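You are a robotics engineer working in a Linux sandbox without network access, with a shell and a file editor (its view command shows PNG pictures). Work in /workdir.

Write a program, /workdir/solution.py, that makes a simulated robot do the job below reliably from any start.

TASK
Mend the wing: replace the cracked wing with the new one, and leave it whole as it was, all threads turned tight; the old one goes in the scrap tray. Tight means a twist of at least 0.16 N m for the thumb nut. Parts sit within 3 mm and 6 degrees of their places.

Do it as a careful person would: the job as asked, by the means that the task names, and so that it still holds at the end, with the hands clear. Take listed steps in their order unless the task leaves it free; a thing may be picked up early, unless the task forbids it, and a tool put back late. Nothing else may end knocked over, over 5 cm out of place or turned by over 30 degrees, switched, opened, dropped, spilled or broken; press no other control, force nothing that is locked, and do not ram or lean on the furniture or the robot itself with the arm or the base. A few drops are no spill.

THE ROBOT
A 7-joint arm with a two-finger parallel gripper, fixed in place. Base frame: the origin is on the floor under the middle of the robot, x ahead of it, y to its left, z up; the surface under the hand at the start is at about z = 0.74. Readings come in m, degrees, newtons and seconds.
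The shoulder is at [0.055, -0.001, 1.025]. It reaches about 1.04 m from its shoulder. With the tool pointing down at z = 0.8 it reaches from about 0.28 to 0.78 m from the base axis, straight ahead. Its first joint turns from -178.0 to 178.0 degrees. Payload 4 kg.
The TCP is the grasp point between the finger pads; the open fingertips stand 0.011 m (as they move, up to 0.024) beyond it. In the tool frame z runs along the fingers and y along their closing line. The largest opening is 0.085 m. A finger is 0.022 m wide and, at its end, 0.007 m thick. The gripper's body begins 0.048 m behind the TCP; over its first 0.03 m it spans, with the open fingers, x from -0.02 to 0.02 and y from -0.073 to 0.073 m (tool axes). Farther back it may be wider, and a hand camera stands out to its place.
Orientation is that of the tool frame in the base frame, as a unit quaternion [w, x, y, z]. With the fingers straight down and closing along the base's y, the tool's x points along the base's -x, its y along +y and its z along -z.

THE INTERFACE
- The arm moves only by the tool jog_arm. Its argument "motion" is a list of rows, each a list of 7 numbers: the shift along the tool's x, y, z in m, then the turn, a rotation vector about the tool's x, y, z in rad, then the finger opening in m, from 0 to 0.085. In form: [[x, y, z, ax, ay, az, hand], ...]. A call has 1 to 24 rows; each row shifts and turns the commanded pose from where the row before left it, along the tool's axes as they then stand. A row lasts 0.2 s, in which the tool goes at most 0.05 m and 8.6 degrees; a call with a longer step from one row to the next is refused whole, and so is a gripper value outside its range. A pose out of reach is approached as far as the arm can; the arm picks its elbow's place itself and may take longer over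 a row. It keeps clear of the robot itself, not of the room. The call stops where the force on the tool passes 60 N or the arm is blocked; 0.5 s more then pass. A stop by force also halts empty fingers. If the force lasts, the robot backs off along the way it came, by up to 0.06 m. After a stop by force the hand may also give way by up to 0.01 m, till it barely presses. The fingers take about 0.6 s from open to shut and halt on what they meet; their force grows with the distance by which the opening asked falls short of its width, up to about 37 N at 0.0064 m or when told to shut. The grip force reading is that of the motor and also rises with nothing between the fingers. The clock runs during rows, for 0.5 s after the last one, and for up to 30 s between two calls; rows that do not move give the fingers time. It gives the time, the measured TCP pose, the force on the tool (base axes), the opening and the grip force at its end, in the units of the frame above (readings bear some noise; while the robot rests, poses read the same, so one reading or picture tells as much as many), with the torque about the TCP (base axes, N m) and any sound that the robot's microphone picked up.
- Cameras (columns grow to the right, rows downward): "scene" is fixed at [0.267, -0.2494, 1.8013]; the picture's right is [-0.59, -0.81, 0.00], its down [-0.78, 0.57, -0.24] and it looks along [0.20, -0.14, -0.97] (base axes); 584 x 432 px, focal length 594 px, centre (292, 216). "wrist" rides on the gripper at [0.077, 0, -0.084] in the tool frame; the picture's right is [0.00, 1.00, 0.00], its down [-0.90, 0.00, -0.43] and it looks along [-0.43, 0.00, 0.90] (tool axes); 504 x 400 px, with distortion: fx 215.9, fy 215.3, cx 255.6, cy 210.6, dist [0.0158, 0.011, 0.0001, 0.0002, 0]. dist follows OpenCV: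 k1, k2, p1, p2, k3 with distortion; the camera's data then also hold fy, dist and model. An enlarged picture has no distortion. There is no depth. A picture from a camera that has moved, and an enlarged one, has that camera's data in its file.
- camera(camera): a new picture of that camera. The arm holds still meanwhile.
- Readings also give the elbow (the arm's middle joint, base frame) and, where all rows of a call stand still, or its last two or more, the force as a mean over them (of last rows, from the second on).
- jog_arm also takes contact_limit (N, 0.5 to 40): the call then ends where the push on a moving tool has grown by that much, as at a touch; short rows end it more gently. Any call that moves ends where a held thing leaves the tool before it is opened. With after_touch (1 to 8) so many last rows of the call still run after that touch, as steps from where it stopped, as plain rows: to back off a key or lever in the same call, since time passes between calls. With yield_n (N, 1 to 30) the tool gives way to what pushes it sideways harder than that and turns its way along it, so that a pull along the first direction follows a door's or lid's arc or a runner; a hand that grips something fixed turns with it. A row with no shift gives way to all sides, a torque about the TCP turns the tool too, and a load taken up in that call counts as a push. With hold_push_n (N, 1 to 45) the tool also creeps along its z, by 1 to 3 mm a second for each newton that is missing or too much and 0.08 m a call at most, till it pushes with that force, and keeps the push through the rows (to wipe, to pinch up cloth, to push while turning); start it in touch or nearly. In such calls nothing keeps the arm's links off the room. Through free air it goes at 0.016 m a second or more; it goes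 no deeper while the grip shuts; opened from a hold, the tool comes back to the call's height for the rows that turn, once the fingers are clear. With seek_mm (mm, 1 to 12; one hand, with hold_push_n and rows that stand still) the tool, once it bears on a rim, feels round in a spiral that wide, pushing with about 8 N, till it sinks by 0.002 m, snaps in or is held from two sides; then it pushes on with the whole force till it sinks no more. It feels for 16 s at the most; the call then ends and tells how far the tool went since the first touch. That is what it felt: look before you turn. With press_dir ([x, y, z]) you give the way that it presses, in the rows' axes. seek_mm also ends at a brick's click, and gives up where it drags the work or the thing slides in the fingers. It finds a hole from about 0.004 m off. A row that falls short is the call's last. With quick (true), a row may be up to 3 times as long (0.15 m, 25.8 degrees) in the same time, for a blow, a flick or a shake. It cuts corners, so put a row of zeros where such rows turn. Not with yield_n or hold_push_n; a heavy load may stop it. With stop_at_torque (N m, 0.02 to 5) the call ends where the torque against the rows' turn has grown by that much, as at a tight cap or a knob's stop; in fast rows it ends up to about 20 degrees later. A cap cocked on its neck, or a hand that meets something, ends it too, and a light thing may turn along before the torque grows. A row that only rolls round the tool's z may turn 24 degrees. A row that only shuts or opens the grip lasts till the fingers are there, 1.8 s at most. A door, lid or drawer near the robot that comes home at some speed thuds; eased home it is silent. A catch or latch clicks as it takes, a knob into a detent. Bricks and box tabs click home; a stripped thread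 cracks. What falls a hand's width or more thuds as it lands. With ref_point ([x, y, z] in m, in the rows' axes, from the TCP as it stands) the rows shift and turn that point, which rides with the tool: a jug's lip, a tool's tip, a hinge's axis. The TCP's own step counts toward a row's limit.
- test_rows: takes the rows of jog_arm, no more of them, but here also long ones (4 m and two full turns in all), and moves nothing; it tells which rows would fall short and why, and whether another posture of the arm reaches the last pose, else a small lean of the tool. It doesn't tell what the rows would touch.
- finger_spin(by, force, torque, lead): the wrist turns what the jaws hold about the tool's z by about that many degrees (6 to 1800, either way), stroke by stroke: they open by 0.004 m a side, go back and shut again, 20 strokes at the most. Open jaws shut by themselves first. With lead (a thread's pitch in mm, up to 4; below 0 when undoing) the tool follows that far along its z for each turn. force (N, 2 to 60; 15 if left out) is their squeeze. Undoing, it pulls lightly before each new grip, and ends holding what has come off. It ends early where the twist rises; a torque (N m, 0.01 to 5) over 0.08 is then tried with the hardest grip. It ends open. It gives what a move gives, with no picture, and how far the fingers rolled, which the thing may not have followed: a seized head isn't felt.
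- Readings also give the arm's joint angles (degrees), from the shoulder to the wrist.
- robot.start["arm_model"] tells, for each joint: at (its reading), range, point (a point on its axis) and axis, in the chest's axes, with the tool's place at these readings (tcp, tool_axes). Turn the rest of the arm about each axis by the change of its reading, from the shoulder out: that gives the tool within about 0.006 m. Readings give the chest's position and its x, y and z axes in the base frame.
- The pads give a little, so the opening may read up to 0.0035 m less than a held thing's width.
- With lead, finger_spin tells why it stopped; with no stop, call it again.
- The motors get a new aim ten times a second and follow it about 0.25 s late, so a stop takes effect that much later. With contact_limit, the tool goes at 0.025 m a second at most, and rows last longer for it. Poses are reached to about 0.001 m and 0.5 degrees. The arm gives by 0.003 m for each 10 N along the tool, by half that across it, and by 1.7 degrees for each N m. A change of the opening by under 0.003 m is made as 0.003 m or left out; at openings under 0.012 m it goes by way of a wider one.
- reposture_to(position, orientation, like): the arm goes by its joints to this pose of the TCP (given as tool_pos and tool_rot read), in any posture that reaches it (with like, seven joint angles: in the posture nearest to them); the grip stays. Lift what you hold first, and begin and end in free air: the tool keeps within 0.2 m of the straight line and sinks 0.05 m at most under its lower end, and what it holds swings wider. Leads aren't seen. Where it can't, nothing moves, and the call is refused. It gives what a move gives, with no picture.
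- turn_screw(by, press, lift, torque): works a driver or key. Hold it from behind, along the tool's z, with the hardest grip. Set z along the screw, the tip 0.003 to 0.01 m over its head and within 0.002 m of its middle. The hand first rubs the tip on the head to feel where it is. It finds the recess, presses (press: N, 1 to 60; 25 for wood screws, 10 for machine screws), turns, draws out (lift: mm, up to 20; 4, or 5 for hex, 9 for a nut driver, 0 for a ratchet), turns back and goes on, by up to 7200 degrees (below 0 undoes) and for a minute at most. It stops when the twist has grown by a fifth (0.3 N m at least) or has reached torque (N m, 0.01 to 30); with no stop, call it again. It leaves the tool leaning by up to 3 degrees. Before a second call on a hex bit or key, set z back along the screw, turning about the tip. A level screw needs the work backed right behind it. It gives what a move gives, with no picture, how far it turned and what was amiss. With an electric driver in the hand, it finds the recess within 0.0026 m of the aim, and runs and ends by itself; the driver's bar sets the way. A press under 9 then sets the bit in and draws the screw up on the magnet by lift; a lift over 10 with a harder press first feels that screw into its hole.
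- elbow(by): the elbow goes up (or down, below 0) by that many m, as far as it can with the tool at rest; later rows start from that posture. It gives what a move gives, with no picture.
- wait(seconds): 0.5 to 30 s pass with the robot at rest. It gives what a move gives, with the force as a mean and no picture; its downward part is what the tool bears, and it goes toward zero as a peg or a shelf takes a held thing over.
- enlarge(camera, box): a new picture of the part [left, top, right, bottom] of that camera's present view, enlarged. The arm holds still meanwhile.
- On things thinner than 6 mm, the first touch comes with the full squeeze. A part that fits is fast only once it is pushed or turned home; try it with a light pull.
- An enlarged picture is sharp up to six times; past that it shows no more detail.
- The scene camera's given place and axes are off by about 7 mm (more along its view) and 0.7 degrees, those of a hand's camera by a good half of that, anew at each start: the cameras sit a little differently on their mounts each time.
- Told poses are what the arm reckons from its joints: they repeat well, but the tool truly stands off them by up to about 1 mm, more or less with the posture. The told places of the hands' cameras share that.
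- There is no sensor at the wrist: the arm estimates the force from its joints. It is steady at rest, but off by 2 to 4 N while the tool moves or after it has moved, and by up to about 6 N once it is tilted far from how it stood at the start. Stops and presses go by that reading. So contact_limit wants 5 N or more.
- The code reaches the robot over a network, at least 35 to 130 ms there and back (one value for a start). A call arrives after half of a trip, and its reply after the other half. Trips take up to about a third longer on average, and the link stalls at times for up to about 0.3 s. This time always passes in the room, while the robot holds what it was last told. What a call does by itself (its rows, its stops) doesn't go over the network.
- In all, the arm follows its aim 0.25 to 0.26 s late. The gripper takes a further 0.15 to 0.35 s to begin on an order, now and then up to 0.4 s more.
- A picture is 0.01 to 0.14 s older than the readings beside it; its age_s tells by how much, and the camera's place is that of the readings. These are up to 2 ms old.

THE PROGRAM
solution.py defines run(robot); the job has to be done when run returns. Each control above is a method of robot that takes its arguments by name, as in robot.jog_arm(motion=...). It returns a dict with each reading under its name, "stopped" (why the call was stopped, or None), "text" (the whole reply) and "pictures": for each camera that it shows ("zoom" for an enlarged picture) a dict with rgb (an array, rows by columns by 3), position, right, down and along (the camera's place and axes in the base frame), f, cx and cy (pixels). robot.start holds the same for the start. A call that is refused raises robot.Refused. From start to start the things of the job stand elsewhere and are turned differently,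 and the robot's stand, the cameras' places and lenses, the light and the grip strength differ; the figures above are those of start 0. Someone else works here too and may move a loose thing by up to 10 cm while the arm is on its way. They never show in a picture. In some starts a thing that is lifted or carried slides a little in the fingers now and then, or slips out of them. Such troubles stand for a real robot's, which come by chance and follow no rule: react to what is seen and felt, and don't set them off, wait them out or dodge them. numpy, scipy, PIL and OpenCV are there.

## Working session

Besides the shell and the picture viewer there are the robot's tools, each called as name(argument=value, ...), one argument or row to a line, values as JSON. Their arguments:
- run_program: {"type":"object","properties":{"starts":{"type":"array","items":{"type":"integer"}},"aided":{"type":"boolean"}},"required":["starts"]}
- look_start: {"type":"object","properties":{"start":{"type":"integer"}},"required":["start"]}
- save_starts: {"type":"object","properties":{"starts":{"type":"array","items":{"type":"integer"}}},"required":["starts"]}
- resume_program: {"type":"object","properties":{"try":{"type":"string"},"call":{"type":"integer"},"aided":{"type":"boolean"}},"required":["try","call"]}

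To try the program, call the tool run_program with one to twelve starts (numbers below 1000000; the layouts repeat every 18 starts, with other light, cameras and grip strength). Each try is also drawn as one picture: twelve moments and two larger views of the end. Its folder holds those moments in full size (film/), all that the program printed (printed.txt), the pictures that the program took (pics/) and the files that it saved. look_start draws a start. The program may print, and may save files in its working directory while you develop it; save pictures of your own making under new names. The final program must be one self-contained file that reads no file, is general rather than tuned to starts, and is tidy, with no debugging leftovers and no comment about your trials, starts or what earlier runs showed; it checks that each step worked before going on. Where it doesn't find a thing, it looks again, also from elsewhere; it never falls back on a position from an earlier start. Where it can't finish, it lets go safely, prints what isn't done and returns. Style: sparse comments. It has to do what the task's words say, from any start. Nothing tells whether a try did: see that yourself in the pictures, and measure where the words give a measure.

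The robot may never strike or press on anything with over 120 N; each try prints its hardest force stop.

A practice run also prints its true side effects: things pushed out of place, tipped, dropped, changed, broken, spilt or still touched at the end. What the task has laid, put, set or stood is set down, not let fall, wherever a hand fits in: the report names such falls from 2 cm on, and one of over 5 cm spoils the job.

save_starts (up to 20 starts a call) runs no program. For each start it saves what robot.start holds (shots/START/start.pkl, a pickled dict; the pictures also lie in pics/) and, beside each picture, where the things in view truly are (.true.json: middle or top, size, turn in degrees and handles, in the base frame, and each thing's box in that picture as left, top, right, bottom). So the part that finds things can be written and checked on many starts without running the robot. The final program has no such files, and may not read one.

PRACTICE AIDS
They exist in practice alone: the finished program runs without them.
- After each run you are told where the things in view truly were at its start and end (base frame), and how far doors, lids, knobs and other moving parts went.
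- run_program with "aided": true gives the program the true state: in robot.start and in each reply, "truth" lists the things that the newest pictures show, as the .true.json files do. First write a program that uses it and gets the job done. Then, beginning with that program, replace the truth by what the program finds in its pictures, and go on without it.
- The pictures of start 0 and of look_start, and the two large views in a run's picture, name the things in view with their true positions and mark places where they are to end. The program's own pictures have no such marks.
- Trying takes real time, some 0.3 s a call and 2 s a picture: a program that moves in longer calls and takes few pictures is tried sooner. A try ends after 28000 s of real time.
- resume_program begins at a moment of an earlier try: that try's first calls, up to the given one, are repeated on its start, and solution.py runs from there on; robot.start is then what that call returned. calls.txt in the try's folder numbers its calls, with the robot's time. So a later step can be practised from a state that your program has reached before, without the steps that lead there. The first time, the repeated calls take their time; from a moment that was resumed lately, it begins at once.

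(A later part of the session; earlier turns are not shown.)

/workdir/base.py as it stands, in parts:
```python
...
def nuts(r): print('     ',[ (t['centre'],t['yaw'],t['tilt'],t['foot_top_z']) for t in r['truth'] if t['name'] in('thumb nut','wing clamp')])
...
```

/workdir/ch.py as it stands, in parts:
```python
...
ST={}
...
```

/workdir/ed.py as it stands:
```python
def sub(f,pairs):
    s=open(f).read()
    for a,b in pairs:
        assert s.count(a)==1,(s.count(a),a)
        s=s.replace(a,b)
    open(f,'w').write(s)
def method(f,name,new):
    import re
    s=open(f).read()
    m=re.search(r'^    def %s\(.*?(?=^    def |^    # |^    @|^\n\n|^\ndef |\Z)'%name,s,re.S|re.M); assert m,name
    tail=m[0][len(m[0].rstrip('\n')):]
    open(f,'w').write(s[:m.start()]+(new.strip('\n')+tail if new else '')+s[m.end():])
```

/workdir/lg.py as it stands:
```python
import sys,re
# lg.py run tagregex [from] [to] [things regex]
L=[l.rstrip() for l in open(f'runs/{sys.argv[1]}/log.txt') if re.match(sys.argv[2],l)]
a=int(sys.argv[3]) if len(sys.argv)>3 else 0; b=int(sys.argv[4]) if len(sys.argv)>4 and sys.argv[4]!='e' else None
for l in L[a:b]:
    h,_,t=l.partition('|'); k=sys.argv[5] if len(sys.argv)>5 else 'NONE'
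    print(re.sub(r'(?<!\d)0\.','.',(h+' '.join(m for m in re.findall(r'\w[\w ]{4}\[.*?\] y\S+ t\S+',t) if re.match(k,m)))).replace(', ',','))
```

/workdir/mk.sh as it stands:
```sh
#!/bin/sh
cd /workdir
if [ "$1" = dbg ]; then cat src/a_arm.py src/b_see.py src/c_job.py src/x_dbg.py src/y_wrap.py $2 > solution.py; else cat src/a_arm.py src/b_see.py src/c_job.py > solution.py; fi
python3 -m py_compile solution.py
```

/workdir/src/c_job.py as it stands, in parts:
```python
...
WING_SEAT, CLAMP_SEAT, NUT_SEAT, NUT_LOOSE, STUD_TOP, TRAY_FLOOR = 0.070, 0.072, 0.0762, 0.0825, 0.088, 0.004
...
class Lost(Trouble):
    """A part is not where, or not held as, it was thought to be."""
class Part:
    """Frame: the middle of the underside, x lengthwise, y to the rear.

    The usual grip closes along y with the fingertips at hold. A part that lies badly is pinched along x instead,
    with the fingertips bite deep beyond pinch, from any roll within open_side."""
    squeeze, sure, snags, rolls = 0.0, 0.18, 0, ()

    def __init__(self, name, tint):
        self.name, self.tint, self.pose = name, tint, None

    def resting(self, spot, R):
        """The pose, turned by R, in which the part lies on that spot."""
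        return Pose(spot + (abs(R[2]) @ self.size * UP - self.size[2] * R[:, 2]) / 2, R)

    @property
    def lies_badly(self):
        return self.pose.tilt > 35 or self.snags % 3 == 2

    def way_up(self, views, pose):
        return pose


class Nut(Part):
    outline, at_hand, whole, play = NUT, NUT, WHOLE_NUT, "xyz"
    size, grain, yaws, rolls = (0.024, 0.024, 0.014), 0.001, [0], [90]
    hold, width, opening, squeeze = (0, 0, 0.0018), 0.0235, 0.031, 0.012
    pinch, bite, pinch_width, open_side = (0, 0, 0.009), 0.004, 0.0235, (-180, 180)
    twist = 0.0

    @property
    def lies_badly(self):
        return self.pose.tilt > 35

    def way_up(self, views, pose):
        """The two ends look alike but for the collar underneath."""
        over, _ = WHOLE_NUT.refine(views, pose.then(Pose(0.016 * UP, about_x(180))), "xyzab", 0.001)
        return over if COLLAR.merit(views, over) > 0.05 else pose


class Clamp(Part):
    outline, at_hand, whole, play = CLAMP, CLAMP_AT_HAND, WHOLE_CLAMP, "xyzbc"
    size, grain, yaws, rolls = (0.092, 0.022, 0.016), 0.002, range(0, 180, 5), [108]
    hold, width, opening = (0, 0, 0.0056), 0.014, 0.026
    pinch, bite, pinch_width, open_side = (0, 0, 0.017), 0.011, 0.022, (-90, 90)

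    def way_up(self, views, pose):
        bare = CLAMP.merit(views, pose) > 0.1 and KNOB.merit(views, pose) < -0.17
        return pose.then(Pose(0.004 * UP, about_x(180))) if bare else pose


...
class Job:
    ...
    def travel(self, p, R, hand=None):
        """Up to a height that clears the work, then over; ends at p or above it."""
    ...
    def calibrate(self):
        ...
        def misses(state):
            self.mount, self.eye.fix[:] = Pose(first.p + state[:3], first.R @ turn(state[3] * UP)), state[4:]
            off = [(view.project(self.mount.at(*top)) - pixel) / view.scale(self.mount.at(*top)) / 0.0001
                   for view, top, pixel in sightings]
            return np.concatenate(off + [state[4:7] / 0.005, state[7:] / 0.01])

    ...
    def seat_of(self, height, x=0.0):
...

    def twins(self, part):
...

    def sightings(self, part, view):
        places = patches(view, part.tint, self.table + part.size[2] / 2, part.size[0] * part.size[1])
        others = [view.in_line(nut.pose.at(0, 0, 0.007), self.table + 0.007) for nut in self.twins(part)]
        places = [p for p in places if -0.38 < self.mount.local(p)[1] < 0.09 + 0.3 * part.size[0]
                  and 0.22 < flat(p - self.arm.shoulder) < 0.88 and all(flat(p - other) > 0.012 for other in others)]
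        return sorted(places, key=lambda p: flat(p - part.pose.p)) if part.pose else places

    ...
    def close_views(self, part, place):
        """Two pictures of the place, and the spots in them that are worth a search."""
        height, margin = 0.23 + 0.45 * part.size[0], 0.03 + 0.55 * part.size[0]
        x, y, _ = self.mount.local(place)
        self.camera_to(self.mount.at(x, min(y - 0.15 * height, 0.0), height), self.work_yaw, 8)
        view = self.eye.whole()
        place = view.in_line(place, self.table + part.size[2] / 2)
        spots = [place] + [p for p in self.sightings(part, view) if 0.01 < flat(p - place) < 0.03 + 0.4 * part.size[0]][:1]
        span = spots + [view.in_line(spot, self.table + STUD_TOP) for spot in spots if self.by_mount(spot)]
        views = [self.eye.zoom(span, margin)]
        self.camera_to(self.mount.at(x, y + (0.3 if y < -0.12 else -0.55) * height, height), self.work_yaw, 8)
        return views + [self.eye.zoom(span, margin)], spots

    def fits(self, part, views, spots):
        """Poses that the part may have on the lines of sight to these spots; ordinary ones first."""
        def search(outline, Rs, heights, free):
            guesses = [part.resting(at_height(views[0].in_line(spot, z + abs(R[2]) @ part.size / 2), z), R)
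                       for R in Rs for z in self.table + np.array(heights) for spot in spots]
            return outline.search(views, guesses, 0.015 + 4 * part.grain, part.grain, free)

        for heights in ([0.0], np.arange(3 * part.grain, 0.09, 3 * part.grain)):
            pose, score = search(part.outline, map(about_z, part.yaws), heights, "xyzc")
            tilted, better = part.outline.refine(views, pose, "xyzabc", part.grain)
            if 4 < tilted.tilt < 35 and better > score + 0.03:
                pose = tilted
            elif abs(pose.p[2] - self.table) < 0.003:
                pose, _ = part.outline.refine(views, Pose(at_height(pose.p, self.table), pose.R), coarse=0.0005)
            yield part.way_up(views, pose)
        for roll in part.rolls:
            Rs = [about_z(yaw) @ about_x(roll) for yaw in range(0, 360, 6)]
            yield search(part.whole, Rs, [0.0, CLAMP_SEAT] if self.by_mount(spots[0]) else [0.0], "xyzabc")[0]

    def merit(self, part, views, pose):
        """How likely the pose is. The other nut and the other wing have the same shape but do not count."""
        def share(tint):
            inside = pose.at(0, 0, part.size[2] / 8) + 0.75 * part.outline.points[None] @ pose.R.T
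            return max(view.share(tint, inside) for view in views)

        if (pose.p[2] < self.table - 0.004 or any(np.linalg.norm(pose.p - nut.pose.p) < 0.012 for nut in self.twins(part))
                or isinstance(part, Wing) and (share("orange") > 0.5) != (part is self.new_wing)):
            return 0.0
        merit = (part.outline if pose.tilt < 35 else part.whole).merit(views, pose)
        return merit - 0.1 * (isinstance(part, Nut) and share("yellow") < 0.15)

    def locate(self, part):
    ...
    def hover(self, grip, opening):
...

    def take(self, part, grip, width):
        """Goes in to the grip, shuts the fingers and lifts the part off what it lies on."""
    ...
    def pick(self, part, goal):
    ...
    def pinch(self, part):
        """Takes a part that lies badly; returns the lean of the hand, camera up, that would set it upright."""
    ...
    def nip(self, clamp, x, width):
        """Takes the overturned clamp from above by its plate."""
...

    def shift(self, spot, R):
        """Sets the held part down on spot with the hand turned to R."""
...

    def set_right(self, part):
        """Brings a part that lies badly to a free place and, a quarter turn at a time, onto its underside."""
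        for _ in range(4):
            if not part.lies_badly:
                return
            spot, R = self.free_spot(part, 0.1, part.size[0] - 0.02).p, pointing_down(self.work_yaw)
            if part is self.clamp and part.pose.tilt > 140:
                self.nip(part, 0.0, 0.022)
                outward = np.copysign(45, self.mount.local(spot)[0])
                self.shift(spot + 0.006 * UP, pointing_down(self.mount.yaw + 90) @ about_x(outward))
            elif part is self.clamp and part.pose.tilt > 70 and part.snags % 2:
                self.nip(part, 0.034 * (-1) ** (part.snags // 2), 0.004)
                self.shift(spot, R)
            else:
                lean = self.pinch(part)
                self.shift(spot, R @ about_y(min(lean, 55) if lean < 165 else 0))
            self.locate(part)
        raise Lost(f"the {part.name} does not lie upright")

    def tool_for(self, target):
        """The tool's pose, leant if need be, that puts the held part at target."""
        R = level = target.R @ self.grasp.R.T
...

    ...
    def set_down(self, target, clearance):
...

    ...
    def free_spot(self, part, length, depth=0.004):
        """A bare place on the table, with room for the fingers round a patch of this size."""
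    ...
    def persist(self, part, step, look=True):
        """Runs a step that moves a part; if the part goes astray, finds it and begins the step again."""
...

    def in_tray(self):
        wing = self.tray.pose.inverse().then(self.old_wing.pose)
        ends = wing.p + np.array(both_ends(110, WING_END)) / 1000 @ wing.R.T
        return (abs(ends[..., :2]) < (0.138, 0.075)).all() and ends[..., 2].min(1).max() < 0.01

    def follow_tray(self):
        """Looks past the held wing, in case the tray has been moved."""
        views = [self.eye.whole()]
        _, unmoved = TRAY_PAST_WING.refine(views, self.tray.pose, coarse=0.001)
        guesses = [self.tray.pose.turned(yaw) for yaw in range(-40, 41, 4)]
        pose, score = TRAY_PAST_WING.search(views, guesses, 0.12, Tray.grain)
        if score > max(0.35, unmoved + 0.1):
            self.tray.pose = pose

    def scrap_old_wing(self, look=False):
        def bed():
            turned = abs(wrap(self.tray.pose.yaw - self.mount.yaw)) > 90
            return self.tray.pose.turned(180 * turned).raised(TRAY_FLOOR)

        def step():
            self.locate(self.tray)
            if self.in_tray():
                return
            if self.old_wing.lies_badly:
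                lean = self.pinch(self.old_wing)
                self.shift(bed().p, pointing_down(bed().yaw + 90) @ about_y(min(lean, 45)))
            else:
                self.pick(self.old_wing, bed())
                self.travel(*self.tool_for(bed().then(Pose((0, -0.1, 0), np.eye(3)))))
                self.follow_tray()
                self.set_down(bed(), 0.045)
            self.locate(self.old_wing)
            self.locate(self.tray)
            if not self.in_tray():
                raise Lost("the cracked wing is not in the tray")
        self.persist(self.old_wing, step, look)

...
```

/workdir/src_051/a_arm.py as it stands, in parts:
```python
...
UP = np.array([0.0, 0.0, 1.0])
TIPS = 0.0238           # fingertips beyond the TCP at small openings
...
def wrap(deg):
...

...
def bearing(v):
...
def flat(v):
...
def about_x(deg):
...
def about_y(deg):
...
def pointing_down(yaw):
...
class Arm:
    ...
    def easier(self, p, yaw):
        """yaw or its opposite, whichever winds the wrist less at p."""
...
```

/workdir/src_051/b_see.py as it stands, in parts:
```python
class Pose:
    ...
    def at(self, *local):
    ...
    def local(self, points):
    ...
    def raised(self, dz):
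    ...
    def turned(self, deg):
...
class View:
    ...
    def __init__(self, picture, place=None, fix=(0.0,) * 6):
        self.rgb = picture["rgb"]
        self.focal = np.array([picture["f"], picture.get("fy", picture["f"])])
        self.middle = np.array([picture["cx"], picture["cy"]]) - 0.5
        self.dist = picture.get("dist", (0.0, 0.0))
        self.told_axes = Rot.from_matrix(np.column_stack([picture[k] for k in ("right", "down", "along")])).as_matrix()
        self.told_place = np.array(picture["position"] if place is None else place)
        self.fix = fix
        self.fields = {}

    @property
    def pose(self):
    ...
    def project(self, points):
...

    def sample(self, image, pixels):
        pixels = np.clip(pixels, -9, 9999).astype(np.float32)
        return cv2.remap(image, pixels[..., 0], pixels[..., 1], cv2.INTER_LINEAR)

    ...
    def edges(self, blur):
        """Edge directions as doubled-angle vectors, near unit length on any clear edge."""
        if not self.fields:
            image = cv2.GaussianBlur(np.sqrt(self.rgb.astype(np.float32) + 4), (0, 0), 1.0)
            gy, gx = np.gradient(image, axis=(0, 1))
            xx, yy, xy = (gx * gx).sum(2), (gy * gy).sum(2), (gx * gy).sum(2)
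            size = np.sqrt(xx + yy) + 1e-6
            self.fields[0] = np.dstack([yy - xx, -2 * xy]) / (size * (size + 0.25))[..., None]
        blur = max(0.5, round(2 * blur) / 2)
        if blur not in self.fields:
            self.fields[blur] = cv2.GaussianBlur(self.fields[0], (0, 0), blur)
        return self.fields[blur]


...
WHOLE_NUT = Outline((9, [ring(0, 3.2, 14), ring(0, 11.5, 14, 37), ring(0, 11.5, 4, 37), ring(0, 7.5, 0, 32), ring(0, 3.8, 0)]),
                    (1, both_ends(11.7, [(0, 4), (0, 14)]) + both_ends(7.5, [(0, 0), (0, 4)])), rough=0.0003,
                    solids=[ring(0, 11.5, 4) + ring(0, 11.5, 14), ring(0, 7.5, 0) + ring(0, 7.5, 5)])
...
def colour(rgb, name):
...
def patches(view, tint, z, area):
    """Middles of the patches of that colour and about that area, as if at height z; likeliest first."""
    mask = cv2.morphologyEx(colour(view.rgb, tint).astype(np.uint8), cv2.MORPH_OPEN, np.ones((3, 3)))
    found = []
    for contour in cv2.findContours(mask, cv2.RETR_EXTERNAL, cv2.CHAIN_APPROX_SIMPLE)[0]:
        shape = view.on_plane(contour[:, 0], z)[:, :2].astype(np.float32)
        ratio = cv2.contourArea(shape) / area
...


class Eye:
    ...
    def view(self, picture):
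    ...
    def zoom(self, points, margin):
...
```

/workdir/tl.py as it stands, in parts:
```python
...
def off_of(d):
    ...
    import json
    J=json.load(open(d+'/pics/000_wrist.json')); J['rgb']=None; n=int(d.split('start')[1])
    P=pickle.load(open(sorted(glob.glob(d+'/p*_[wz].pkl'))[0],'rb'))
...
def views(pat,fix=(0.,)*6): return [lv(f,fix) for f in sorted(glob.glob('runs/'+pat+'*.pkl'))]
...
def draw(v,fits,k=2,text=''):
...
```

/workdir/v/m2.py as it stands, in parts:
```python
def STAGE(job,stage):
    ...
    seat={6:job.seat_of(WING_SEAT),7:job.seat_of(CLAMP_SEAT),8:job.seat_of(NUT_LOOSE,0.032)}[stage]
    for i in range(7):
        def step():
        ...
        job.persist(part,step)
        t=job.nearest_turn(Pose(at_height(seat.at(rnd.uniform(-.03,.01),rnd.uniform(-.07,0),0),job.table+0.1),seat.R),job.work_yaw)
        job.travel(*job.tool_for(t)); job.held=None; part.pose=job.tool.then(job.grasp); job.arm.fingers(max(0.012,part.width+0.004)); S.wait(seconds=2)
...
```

```bash
cd /workdir && cat > e1.py <<'E'
from ed import *
sub('src/c_job.py',[("        if score > max(0.35, unmoved + 0.1):","        if score > max(0.35, unmoved + 0.1) and flat(pose.p - self.tray.pose.p) < 0.115:"),
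("    def in_tray(self):\n",'''    def in_tray(self):
        self.locate(self.tray)
        if abs(wrap(self.tray.pose.yaw - self.mount.yaw)) > 90:
            self.tray.pose = self.tray.pose.turned(180)
''')])
method('src/c_job.py','scrap_old_wing','''    def scrap_old_wing(self, look=False):
        wing, tray = self.old_wing, self.tray

        def step():
            if self.in_tray():
                return
            if wing.lies_badly:
                lean = self.pinch(wing)
                self.shift(tray.pose.at(0, 0, TRAY_FLOOR), pointing_down(tray.pose.yaw + 90) @ about_y(min(lean, 45)))
            else:
                self.pick(wing, tray.pose)
                self.travel(*self.tool_for(Pose(tray.pose.at(0, -0.1, 0), tray.pose.R)))
                self.follow_tray()
                self.set_down(tray.pose.raised(TRAY_FLOOR), 0.045)
            self.locate(wing)
            if not self.in_tray():
                raise Lost("the cracked wing is not in the tray")
        self.persist(wing, step, look)
''')
E
python3 e1.py; ./mk.sh; python3 names.py; for s in 113 116 117 119; do echo == $s; grep -n -B7 "^!  \(take\|pick\|over_studs\|park\|set_down\|scrap\|fit\)" runs/051_start$s/log.txt | grep -v "PIC\|>  " | python3 -c "
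import sys,re
for l in sys.stdin:
    h,_,t=l.rstrip().partition('|'); m=re.findall(r'new w\[.*?\] y\S+ t\S+',t)
    print(re.sub(r'(?<!\d)0\.','.',re.sub(r' F .*? w ',' w ',h)[:110]+' '.join(m)).replace(', ',','))
"; done
```

```text
== 113
521-take 610.4 [.6727,-.2073,.7865] y-129.7 l.1 w .0023 30.8 J-12,60,18,57,-17,65,-102   new w[.643,-.183,.765] y-130.0 t0
522-<  take None  new w[.643,-.183,.765] y-130.0 t0
523-<  pick None P([-.0002,.0396,.0403] y-.1 t180.0) world P([.6424,-.1819,.7462] y-129.6 t.1) new w[.643,-.183,.765] y-130.0 t0
524-fit 613.2 [.6728,-.2077,.8904] y-129.7 l.1 w .0023 31.4 J-12,54,19,50,-16,78,-103   new w[.643,-.183,.869] y-130.0 t0
525-fit 615.4 [.6189,-.153,.8897] y-129.7 l.1 w .0023 31.3 J-5,45,20,71,-15,67,-104   new w[.589,-.128,.868] y-130.0 t0
527-over_studs 618.3 [.5467,-.3053,.8903] y-132.0 l.1 w .0 29.9 J-22,44,19,72,-14,66,-90 stopped in rownew w[.533,-.251,.759] y-132.0 t0
528:!  over_studs Lost('the new wing slipped out of the fingers') new w[.533,-.251,.759] y-132.0 t0
== 116
515-take 616.6 [.5037,-.204,.7802] y.2 l.3 w .0156 .0 J-20,43,8,98,-8,40,32   new w[.504,-.165,.759] y-180.0 t0
516-take 618.0 [.5037,-.204,.7803] y.2 l.1 w .0023 26.7 J-20,43,8,98,-8,40,32   new w[.504,-.166,.759] y-180.0 t0
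517-take 619.1 [.5034,-.204,.7862] y.2 l.2 w .0023 27.1 J-20,42,8,98,-8,40,32   new w[.504,-.166,.765] y-180.0 t0
518-<  take None  new w[.504,-.166,.765] y-180.0 t0
519-<  pick None P([.0002,-.0397,.0405] y179.9 t179.9) world P([.5036,-.1643,.7457] y-179.7 t.1) new w[.504,-.166,.765] y-180.0 t0
521-over_studs 621.0 [.5032,-.2048,.8526] y.2 l.2 w .0 25.3 J-18,36,10,94,-8,50,32 stopped in row 8: tnew w[.503,-.178,.759] y-178.0 t0
522:!  over_studs Lost('the new wing slipped out of the fingers') new w[.503,-.178,.759] y-178.0 t0
--
536-<  set_right None  new w[.503,-.178,.759] y-178.0 t0
538-pick 634.5 [.5038,-.2166,.8897] y2.3 l.1 w .0161 .0 J-19,34,12,91,-8,56,35   new w[.503,-.178,.759] y-178.0 t0
539-pick 639.1 [.5037,-.2168,.7995] y2.3 l.2 w .0161 .1 J-20,42,10,96,-9,43,36   new w[.451,-.181,.759] y-178.0 t0
542-<  at_hand (P([.5062,-.179,.7398] y-177.9 t.0),.2171)  new w[.451,-.181,.759] y-178.0 t0
543:!  pick Lost('the new wing is not where it was') new w[.451,-.181,.759] y-178.0 t0
== 117
202-set_down 242.8 [.4296,-.2181,.8903] y45.2 l.3 w .0231 36.8 J-29,27,3,103,-2,51,78   new w[.613,-.053,.759] y94.0 t0
203-set_down 248.1 [.4291,-.2166,.7824] y45.2 l.4 w .0231 36.3 J-29,38,2,109,-2,33,78   new w[.613,-.053,.759] y94.0 t0
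205-lower 249.6 [.4301,-.2171,.7785] y45.2 l.3 w .0116 .1 J-29,39,2,109,-2,33,78 stopped in row 4: thenew w[.613,-.053,.759] y94.0 t0
206-!  lower Lost('the first nut slipped out of the fingers') new w[.613,-.053,.759] y94.0 t0
207:!  set_down Lost('the first nut slipped out of the fingers') new w[.613,-.053,.759] y94.0 t0
208:!  park Lost('the first nut slipped out of the fingers') new w[.613,-.053,.759] y94.0 t0
== 119
474-take 567.2 [.4939,.3863,.7808] y-42.1 l.1 w .0164 .0 J48,52,11,76,-11,53,-76   new w[.47,.357,.759] y-42.0 t0
475-take 568.6 [.4939,.3863,.7807] y-42.1 l.1 w .0023 27.9 J48,52,11,76,-11,53,-76   new w[.47,.358,.759] y-42.0 t0
476-take 569.8 [.4937,.3864,.7863] y-42.1 l.1 w .0023 28.2 J48,52,11,76,-11,53,-76   new w[.47,.358,.765] y-42.0 t0
477-<  take None  new w[.47,.358,.765] y-42.0 t0
478-<  pick None P([-.0002,.0398,.0401] y.1 t179.9) world P([.4669,.357,.7461] y-42.2 t.0) new w[.47,.358,.765] y-42.0 t0
480-over_studs 571.1 [.4941,.3862,.829] y-42.1 l.1 w .0 24.9 J48,48,12,74,-10,58,-76 stopped in row 5: new w[.47,.358,.759] y-42.0 t0
481:!  over_studs Lost('the new wing slipped out of the fingers') new w[.47,.358,.759] y-42.0 t0
--
552-<  set_right None  new w[.676,.15,.829] y-89.0 t0
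554-pick 632.4 [.4433,.1533,.8902] y89.5 l.2 w .026 .1 J9,26,-18,106,10,50,58   new w[.676,.15,.829] y-89.0 t0
555-pick 637.4 [.4444,.1531,.7901] y89.5 l.1 w .026 .1 J12,37,-14,112,15,33,54   new w[.676,.15,.829] y-89.0 t0
558-<  at_hand (P([.4435,.1506,.7405] y90.1 t.0),.1168)  new w[.676,.15,.829] y-89.0 t0
559:!  pick Lost('the clamp is not where it was') new w[.676,.15,.829] y-89.0 t0
```

```bash
cd /workdir && sed -i 's/range(7)/range(5)/' v/m2.py && python3 ch.py 900 1000 v/m2.py
```

```text
(no output)
```

resume_program(
  try="019_start22",
  call=257,
  aided=true,
)

```text
start 22: the program ran to its end; ended at 1012 s after 232 calls; force stops 0; side effects: none; picture: runs/052_start22/film.png
truly, at the start (base frame, m): new wing middle [0.512, -0.494, 0.759], turned 96.0 degrees; wing clamp middle [0.3, -0.575, 0.82], turned -180.0 degrees; thumb nut middle [0.332, -0.575, 0.823], turned -180.0 degrees; thumb nut middle [0.268, -0.575, 0.823], turned -180.0 degrees; cracked wing middle [0.3, -0.576, 0.829], turned -180.0 degrees; scrap top [0.003, -0.487, 0.744], turned 179.0 degrees; scrap tray middle [0.003, -0.487, 0.758], turned 179.0 degrees; wing leaflet middle [0.265, -0.78, 0.873], turned 168.0 degrees
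truly, at the end (base frame, m): wing riser middle [0.3, -0.575, 0.806], turned 180.0 degrees; new wing middle [0.303, -0.433, 0.759], turned 178.0 degrees; wing clamp middle [0.18, -0.332, 0.748], turned -180.0 degrees; thumb nut middle [0.3, -0.327, 0.747], turned -1.0 degrees; thumb nut middle [0.309, -0.355, 0.747], turned 134.0 degrees; cracked wing middle [0.001, -0.489, 0.763], turned 179.0 degrees; scrap top [0.003, -0.487, 0.744], turned 179.0 degrees
DROP [-0.023, -0.044, 0.11] [([-0.024, -0.133, 0.023], 2)]
Trying again: the fingers met something at the new wing.
Trying again: the fingers met something at the new wing.
DROP [-0.012, -0.03, 0.109] [([-0.02, -0.151, 0.019], 0)]
DROP [-0.03, -0.057, 0.109] [([0.02, -0.154, 0.019], 0)]
DROP [-0.028, -0.014, 0.109] [([-0.028, -0.015, 0.105], 14)]
Trying again: the fingers met something at the new wing.
Trying again: the fingers met something at the new wing.
Trying again: the new wing is not where it was.
DROP [-0.002, -0.014, 0.11] [([-0.003, -0.142, 0.019], 0)]
OK stage 6
[[([0.299, -0.086, 0.023], -1, 0)], [([-0.003, -0.142, 0.019], -2, 0)]]
```

resume_program(
  try="019_start22",
  call=320,
  aided=true,
)

```text
start 22: the program ran to its end; ended at 1057 s after 215 calls; force stops 0; side effects: none; picture: runs/053_start22/film.png
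truly, at the start (base frame, m): new wing middle [0.512, -0.494, 0.759], turned 96.0 degrees; wing clamp middle [0.3, -0.575, 0.82], turned -180.0 degrees; thumb nut middle [0.332, -0.575, 0.823], turned -180.0 degrees; thumb nut middle [0.268, -0.575, 0.823], turned -180.0 degrees; cracked wing middle [0.3, -0.576, 0.829], turned -180.0 degrees; scrap top [0.003, -0.487, 0.744], turned 179.0 degrees; scrap tray middle [0.003, -0.487, 0.758], turned 179.0 degrees; wing leaflet middle [0.265, -0.78, 0.873], turned 168.0 degrees
truly, at the end (base frame, m): new wing middle [0.3, -0.577, 0.829], turned -180.0 degrees; wing clamp middle [0.3, -0.574, 0.82], turned -180.0 degrees; thumb nut middle [0.3, -0.327, 0.747], turned -1.0 degrees; thumb nut middle [0.306, -0.597, 0.822], turned 18.0 degrees; cracked wing middle [0.001, -0.489, 0.763], turned 179.0 degrees; scrap top [0.003, -0.487, 0.744], turned 179.0 degrees
DROP [0.005, -0.059, 0.124] [([-0.002, -0.136, 0.007], 0)]
DROP [0.022, -0.002, 0.125] [([-0.006, 0.021, 0.082], 36)]
Trying again: the fingers met something at the first nut.
Trying again: the first nut is not where it was.
Trying again: the first nut is not where it was.
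Trying again: the fingers met something at the first nut.
Trying again: the fingers met something at the first nut.
Trying again: the first nut is not where it was.
Trying again: the fingers met something at the first nut.
Trying again: the fingers met something at the first nut.
Trying again: the fingers met something at the first nut.
FAILED stage 8 the first nut keeps going astray
[[([-0.0, -0.248, 0.007], 179, 0), ([-0.006, 0.022, 0.082], -162, 37)]]
```

```bash
cd /workdir; python3 lg.py 053_start22 '(>  take|!  take|take|<  locate|<  at_hand|>  pinch|   PIC.*(locate_z|at_hand))' -70 e 'NONE' | sed 's/stopped in row.*/STOP /' | cut -c1-120 | head -48; python3 - <<'E'
exec(open('/workdir/tl.py').read())
import os; os.chdir('/workdir')
vs=views('053_start22/p*locate_z')[-2:]+views('053_start22/p*at_hand_z')[-4:]
cv2.imwrite('v/a.png',np.vstack([np.hstack([cv2.resize(draw(v,[],1),(420,333)) for v in vs[i:i+3]]) for i in (0,3)]))
E
```

```text
>  take (first nut,P([.307,-.5878,.8387] y.4 t154.7),.0235)
take 767.2 [.3069,-.5792,.859] y1.1 l25.2 F [1.0,.6,4.2] Mz -.01 w .0314 .0 J-67,42,-11,89,40,35,31 STOP 
take 768.4 [.3068,-.5789,.859] y1.1 l25.2 F [.6,.8,4.7] Mz -.08 w .0314 .1 J-67,42,-11,89,40,35,31 STOP 
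!  take Lost('the fingers met something at the first nut') 
   PIC p030_locate_z
   PIC p031_locate_z
<  locate None P([.3072,-.5978,.8158] y8.5 t22.2) 
   PIC p033_at_hand_z
<  at_hand (P([.3067,-.5995,.8157] y8.5 t22.2),.1154)  
   PIC p035_locate_z
   PIC p036_locate_z
<  locate None P([.3065,-.5979,.8156] y.2 t21.7) 
   PIC p038_at_hand_z
<  at_hand (P([.3067,-.5994,.8158] y.2 t21.7),.1792)  
   PIC p040_locate_z
   PIC p041_locate_z
<  locate None P([.3071,-.6001,.8162] y8.9 t30.6) 
   PIC p043_at_hand_z
<  at_hand (P([.3068,-.6006,.8165] y8.9 t30.6),.3007)  
>  take (first nut,P([.3072,-.5876,.8385] y-39.1 t149.4),.0235)
take 838.0 [.3079,-.579,.8527] y-43.3 l30.8 F [1.2,.9,2.5] Mz -.01 w .0314 .0 J-55,40,6,96,35,22,-14 STOP 
take 839.1 [.3078,-.5791,.8527] y-43.3 l30.7 F [1.6,.6,2.6] Mz -.19 w .0314 .0 J-55,40,6,96,35,22,-14 STOP 
!  take Lost('the fingers met something at the first nut') 
   PIC p045_locate_z
   PIC p046_locate_z
<  locate None P([.3068,-.5988,.8151] y-8.6 t23.7) 
   PIC p048_at_hand_z
<  at_hand (P([.3067,-.5993,.8149] y-8.6 t23.7),.2623)  
>  take (first nut,P([.3069,-.589,.8383] y-.7 t156.3),.0235)
take 864.8 [.3084,-.5797,.8585] y-.5 l23.5 F [1.2,1.7,4.0] Mz -.08 w .0307 .2 J-67,42,-9,88,32,34,37 STOP 
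take 866.0 [.308,-.5793,.8583] y-.5 l23.5 F [1.6,1.0,1.3] Mz -.16 w .0307 .8 J-67,42,-9,88,32,34,37 STOP 
!  take Lost('the fingers met something at the first nut') 
   PIC p050_locate_z
   PIC p051_locate_z
   PIC p054_locate_z
   PIC p055_locate_z
<  locate None P([.3068,-.5997,.816] y1.4 t27.4) 
   PIC p057_at_hand_z
<  at_hand (P([.3061,-.6,.8162] y1.4 t27.4),.1780)  
   PIC p059_locate_z
   PIC p060_locate_z
   PIC p063_locate_z
   PIC p064_locate_z
<  locate None P([.3062,-.5993,.8147] y-6.1 t24.1) 
   PIC p066_at_hand_z
<  at_hand (P([.3054,-.6004,.8143] y-6.1 t24.1),.1817)  
>  take (first nut,P([.3066,-.59,.8377] y42.6 t155.9),.0235)
take 972.0 [.3075,-.5812,.8589] y45.1 l24.2 F [.3,1.0,2.6] Mz -.15 w .0307 .0 J-66,43,-11,86,38,38,77 STOP 
```

View /workdir/v/a.png

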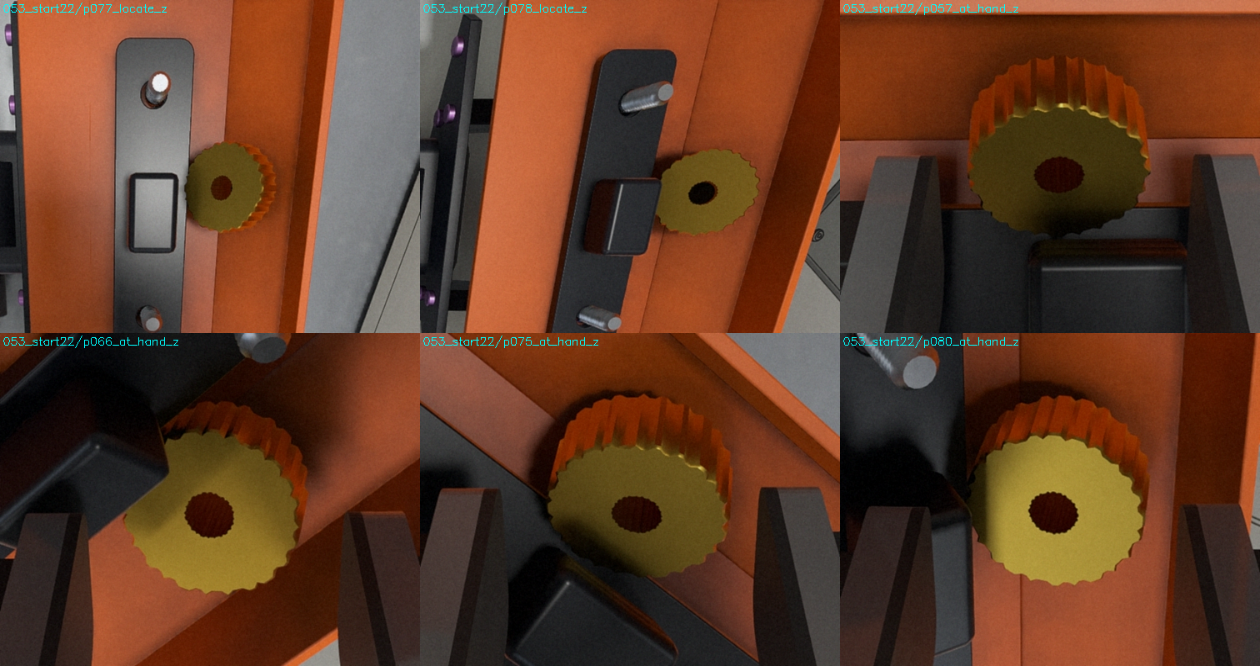

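```bash
cd /workdir && cat > e1.py <<'E'
from ed import *
sub('src/c_job.py',[("        return self.pose.tilt > 35\n","        return self.pose.tilt > (35 if self.snags % 3 else 15)\n"),("if 4 < tilted.tilt < 35 and","if 4 < tilted.tilt < 50 and")])
E
python3 e1.py; grep -n wait runs/053_start22/calls.txt | tail -3; cat > v/m3.py <<'E'

STATES={k:v for k,v in STATES.items() if v['stage']==8 and abs(v['poses'][0][0][0]-0.3)<0.01}
_S0=STAGE
def STAGE(job,stage):
    part={6:job.new_wing,7:job.clamp,8:job.nuts[0]}[stage]; part.pose=job.seat_of(0.1,0.02); job.arm.hand=0.0275
    _S0(job,stage)
E
sed -i 's/rnd.uniform(-.07,0)/rnd.uniform(-.02,0.003)/' v/m2.py; python3 ch.py 900 1000 v/m2.py v/m3.py
```

```text
321:321 605.5 s wait
337:337 631.1 s wait
386:386 727.3 s wait
```

resume_program(
  try="053_start22",
  call=386,
  aided=true,
)

```text
start 22: the program ran to its end; ended at 958 s after 111 calls; force stops 0; side effects: none; picture: runs/054_start22/film.png
truly, at the start (base frame, m): new wing middle [0.512, -0.494, 0.759], turned 96.0 degrees; wing clamp middle [0.3, -0.575, 0.82], turned -180.0 degrees; thumb nut middle [0.332, -0.575, 0.823], turned -180.0 degrees; thumb nut middle [0.268, -0.575, 0.823], turned -180.0 degrees; cracked wing middle [0.3, -0.576, 0.829], turned -180.0 degrees; scrap top [0.003, -0.487, 0.744], turned 179.0 degrees; scrap tray middle [0.003, -0.487, 0.758], turned 179.0 degrees; wing leaflet middle [0.265, -0.78, 0.873], turned 168.0 degrees
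truly, at the end (base frame, m): new wing middle [0.3, -0.577, 0.829], turned 180.0 degrees; wing clamp middle [0.3, -0.575, 0.82], turned 180.0 degrees; thumb nut middle [0.301, -0.323, 0.747], turned 10.0 degrees; thumb nut middle [0.305, -0.346, 0.752], turned -110.0 degrees; cracked wing middle [0.001, -0.489, 0.763], turned 179.0 degrees; scrap top [0.003, -0.487, 0.744], turned 179.0 degrees
DROP [0.021, -0.007, 0.124] [([0.139, -0.114, 0.007], 0)]
DROP [0.037, -0.006, 0.125] [([-0.005, -0.229, 0.012], 90)]
FAILED stage 8 the first nut was not found
[[([-0.001, -0.252, 0.007], -170, 0), ([-0.005, -0.229, 0.012], 70, 90)]]
```

```bash
cd /workdir && cat > e1.py <<'E'
from ed import *
sub('src/b_see.py',[("        self.fields = {}\n","        self.heeded = np.ones(self.rgb.shape[:2], np.uint8)\n        self.fields = {}\n"),
("    def sample(self, image, pixels):",'''    def ignore(self, corners):
        pixels = np.clip(self.project(corners), -9999, 9999).round().astype(np.int32)
        cv2.fillConvexPoly(self.heeded, cv2.convexHull(pixels), 0)

    def sample(self, image, pixels):'''),
("np.dstack([yy - xx, -2 * xy]) / (size * (size + 0.25))[..., None]","np.dstack([yy - xx, -2 * xy]) * (self.heeded / size / (size + 0.25))[..., None]"),
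("colour(view.rgb, tint).astype(np.uint8), cv2.MORPH_OPEN","colour(view.rgb, tint) * view.heeded, cv2.MORPH_OPEN")])
method('src/c_job.py','twins','''    def without_twin(self, part, view):
        if part in self.nuts:
            twin = self.nuts[1 - self.nuts.index(part)].pose
            view.ignore(twin.at(0, 0, -0.001) + 1.15 * WHOLE_NUT.points @ twin.R.T)
        return view
''')
method('src/c_job.py','sightings','''    def sightings(self, part, view):
        length, width, height = part.size
        places = [p for p in patches(self.without_twin(part, view), part.tint, self.table + height / 2, length * width)
                  if -0.38 < self.mount.local(p)[1] < 0.09 + 0.3 * length and 0.22 < flat(p - self.arm.shoulder) < 0.88]
        return sorted(places, key=lambda p: flat(p - part.pose.p)) if part.pose else places
''')
sub('src/c_job.py',[("        return views + [self.eye.zoom(span, margin)], spots","        views.append(self.eye.zoom(span, margin))\n        return [self.without_twin(part, view) for view in views], spots"),
('''        """How likely the pose is. The other nut and the other wing have the same shape but do not count."""''','''        """How likely the pose is. The two wings differ only in colour."""'''),
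('''        if (pose.p[2] < self.table - 0.004 or any(np.linalg.norm(pose.p - nut.pose.p) < 0.012 for nut in self.twins(part))
                or isinstance(part, Wing) and (share("orange") > 0.5) != (part is self.new_wing)):''','''        if pose.p[2] < self.table - 0.004 or isinstance(part, Wing) and (share("orange") > 0.5) != (part is self.new_wing):''')])
E
python3 e1.py; ./mk.sh; python3 names.py; grep -n wait runs/054_start22/calls.txt | tail -1;  python3 ch.py 900 1000 v/m2.py v/m3.py
```

```text
480:480 924.4 s wait
Traceback (most recent call last):
  File "/workdir/ch.py", line 8, in <module>
    st=pickle.load(open(f,'rb')); st['stage']=i; st['off']=off_of(r).tolist(); st['hand']=float(st['hand'])
                                                           ~~~~~~^^^
  File "<string>", line 13, in off_of
  File "<string>", line 49, in __init__
AttributeError: 'NoneType' object has no attribute 'shape'
```

```bash
cd /workdir && sed -i "s/J\['rgb'\]=None/J['rgb']=np.zeros((400,504,3))/" tl.py && python3 ch.py 900 1000 v/m2.py v/m3.py
```

```text
(no output)
```

resume_program(
  try="054_start22",
  call=480,
  aided=true,
)

```text
start 22: the program ran to its end; ended at 977 s after 26 calls; force stops 0; side effects: none; picture: runs/055_start22/film.png
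truly, at the start (base frame, m): new wing middle [0.512, -0.494, 0.759], turned 96.0 degrees; wing clamp middle [0.3, -0.575, 0.82], turned -180.0 degrees; thumb nut middle [0.332, -0.575, 0.823], turned -180.0 degrees; thumb nut middle [0.268, -0.575, 0.823], turned -180.0 degrees; cracked wing middle [0.3, -0.576, 0.829], turned -180.0 degrees; scrap top [0.003, -0.487, 0.744], turned 179.0 degrees; scrap tray middle [0.003, -0.487, 0.758], turned 179.0 degrees; wing leaflet middle [0.265, -0.78, 0.873], turned 168.0 degrees
truly, at the end (base frame, m): new wing middle [0.3, -0.577, 0.829], turned 180.0 degrees; wing clamp middle [0.3, -0.575, 0.82], turned 180.0 degrees; thumb nut middle [0.301, -0.323, 0.747], turned 10.0 degrees; thumb nut middle [0.305, -0.346, 0.752], turned -110.0 degrees; cracked wing middle [0.001, -0.489, 0.763], turned 179.0 degrees; scrap top [0.003, -0.487, 0.744], turned 179.0 degrees
FAILED stage 8 the first nut was not found
[[([-0.001, -0.252, 0.007], -170, 0), ([-0.005, -0.229, 0.012], 70, 90)]]
```

```bash
cd /workdir && python3 lg.py 055_start22 '(   |<  locate)' | cut -c1-120; python3 - <<'E'
exec(open('/workdir/tl.py').read())
vs=views('055_start22/p*survey_w')[:1]+views('055_start22/p*survey_w')[3:4]+views('055_start22/p*locate_z')[-2:]
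cv2.imwrite('v/a.png',np.vstack([np.hstack([draw(v,[],1) for v in vs[i:i+2]]) for i in (0,2)]))
E
```

```text
   PIC p001_locate_w
   PIC p002_locate_z
   PIC p003_locate_z
   search 129 (P([.3037,-.5888,.7482] y7.9 t.0),.2157) .4s
   fit P([.3037,-.5888,.7482] y7.9 t.0) r0 merit -.226
   search 129 (P([.3001,-.5726,.8112] y-.6 t.0),.3392) 2.3s
   fit P([.3001,-.5726,.8112] y-.6 t.0) r0 merit -.065
   search 166 (P([.2999,-.5811,.8232] y178.9 t97.8),.3807) 9.7s
   fit P([.2999,-.5811,.8232] y178.9 t97.8) r98 merit -.059
   PIC p004_survey_w
   PIC p005_survey_w
   PIC p006_locate_w
   PIC p007_locate_z
   PIC p008_locate_z
   search 129 (P([.3088,-.3465,.7395] y1.6 t.0),.1552) .2s
   fit P([.3088,-.3466,.7403] y4.1 t.0) r0 merit -.160
   search 129 (P([.3087,-.3475,.7424] y1.6 t.0),.1557) 2.2s
   fit P([.3087,-.3467,.7403] y5.0 t.0) r0 merit -.158
   search 166 (P([.2981,-.3438,.7512] y71.2 t91.9),.3426) 5.7s
   fit P([.2981,-.3438,.7512] y71.2 t91.9) r92 merit .036
   PIC p009_survey_w
   ELBOW {'by': .2}
   PIC p010_survey_w
   ELBOW {'by': .2}
   PIC p011_survey_w
```

View /workdir/v/a.png

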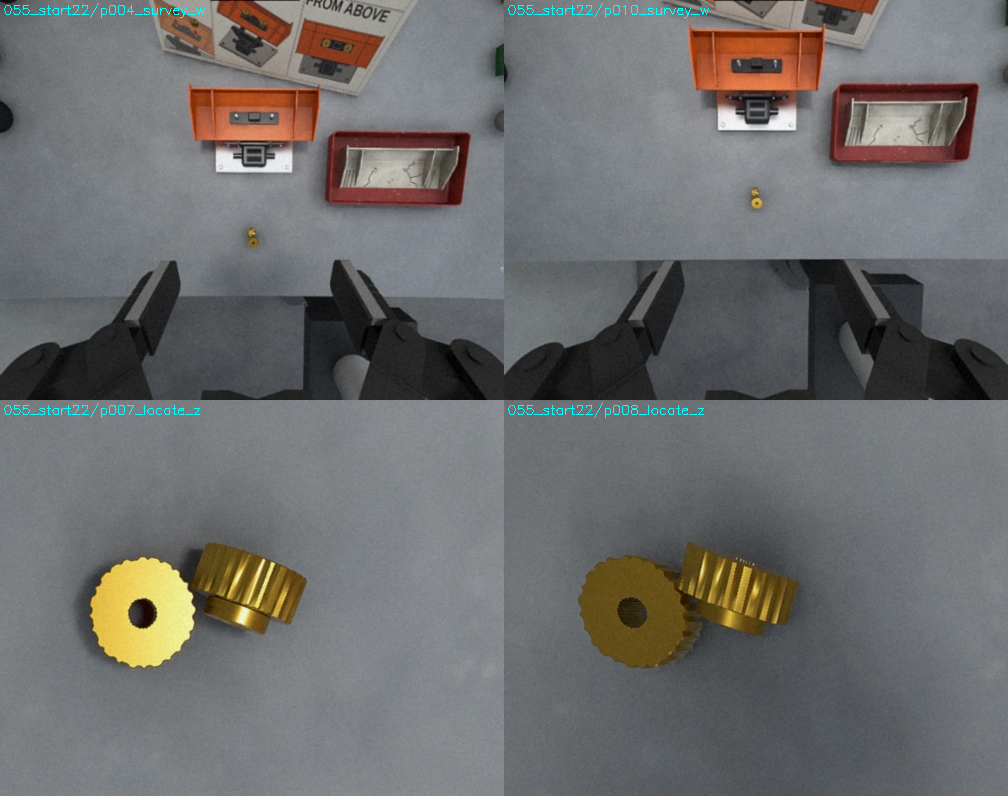

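```bash
cd /workdir && cat > e1.py <<'E'
from ed import *
method('src/c_job.py','nip','''    def nip(self, part, point, yaw, width):
        """Takes an overturned part straight from above."""
        part.snags += 1
        grip = Pose(point + (TIPS - 0.003) * UP, pointing_down(self.arm.easier(point, yaw)))
        self.hover(grip, width + 0.012)
        self.take(part, grip, width)
''')
method('src/c_job.py','set_right','''    def set_right(self, part):
        """Brings a part that lies badly to a free place and, a quarter turn at a time, onto its underside."""
        for _ in range(4):
            if not part.lies_badly:
                return
            pose, R = part.pose, pointing_down(self.work_yaw)
            spot = self.free_spot(part, 0.1, part.size[0] - 0.02).p
            if part is self.clamp and pose.tilt > 140:
                self.nip(part, pose.at(0, 0, part.thickness / 2), pose.yaw, part.size[1])
                outward = np.copysign(45, self.mount.local(spot)[0])
                self.shift(spot + 0.006 * UP, pointing_down(self.mount.yaw + 90) @ about_x(outward))
            elif part.thickness and 70 < pose.tilt < 120 and part.snags % 2:
                end = (part.size[0] / 2 - 0.012) * (-1) ** (part.snags // 2)
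                self.nip(part, pose.at(end, 0, part.thickness / 2), bearing(pose.R[:, 2]) + 90, part.thickness)
                self.shift(spot, R)
            else:
                lean = self.pinch(part)
                self.shift(spot, R @ about_y(min(lean, 55) if lean < 165 else 0))
            self.locate(part)
        raise Lost(f"the {part.name} does not lie upright")
''')
sub('src/c_job.py',[("    squeeze, sure, snags, rolls = 0.0, 0.18, 0, ()","    squeeze, sure, snags, rolls, thickness = 0.0, 0.18, 0, (), None"),
("    twist = 0.0\n","    thickness, twist = 0.014, 0.0\n"),
("    hold, width, opening = (0, 0, 0.0056), 0.014, 0.026","    hold, width, opening, thickness = (0, 0, 0.0056), 0.014, 0.026, 0.004"),
('''        return merit - 0.1 * (isinstance(part, Nut) and share("yellow") < 0.15)''','''        return merit + np.interp(share("yellow"), (0.1, 0.2, 0.7), (-0.1, 0, 0.04)) if isinstance(part, Nut) else merit''')])
E
python3 e1.py; ./mk.sh; python3 names.py; python3 ch.py 900 1000 v/m2.py v/m3.py
```

```text
(no output)
```

resume_program(
  try="054_start22",
  call=480,
  aided=true,
)

```text
start 22: the program ran to its end; ended at 1431 s after 218 calls; force stops 0; side effects: none; picture: runs/056_start22/film.png
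truly, at the start (base frame, m): new wing middle [0.512, -0.494, 0.759], turned 96.0 degrees; wing clamp middle [0.3, -0.575, 0.82], turned -180.0 degrees; thumb nut middle [0.332, -0.575, 0.823], turned -180.0 degrees; thumb nut middle [0.268, -0.575, 0.823], turned -180.0 degrees; cracked wing middle [0.3, -0.576, 0.829], turned -180.0 degrees; scrap top [0.003, -0.487, 0.744], turned 179.0 degrees; scrap tray middle [0.003, -0.487, 0.758], turned 179.0 degrees; wing leaflet middle [0.265, -0.78, 0.873], turned 168.0 degrees
truly, at the end (base frame, m): new wing middle [0.299, -0.576, 0.829], turned -179.0 degrees; wing clamp middle [0.299, -0.575, 0.82], turned -180.0 degrees; thumb nut middle [0.301, -0.321, 0.747], turned 10.0 degrees; thumb nut middle [0.239, -0.537, 0.76], turned -180.0 degrees; cracked wing middle [0.001, -0.489, 0.763], turned 179.0 degrees; scrap top [0.003, -0.487, 0.744], turned 179.0 degrees
Trying again: the fingers met something at the first nut.
Trying again: the fingers met something at the first nut.
Trying again: the fingers met something at the first nut.
Trying again: the first nut is not where it was.
DROP [0.039, -0.005, 0.125] [([0.061, -0.038, 0.02], 90)]
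Trying again: the arm was stopped on its way.
FAILED stage 8 the first nut was not found
[[([-0.001, -0.254, 0.007], -170, 0), ([0.061, -0.038, 0.02], 0, 90)]]
```

```bash
cd /workdir && ./mk.sh dbg; rm -rf src_057; cp -r src src_057
```

```text
(no output)
```

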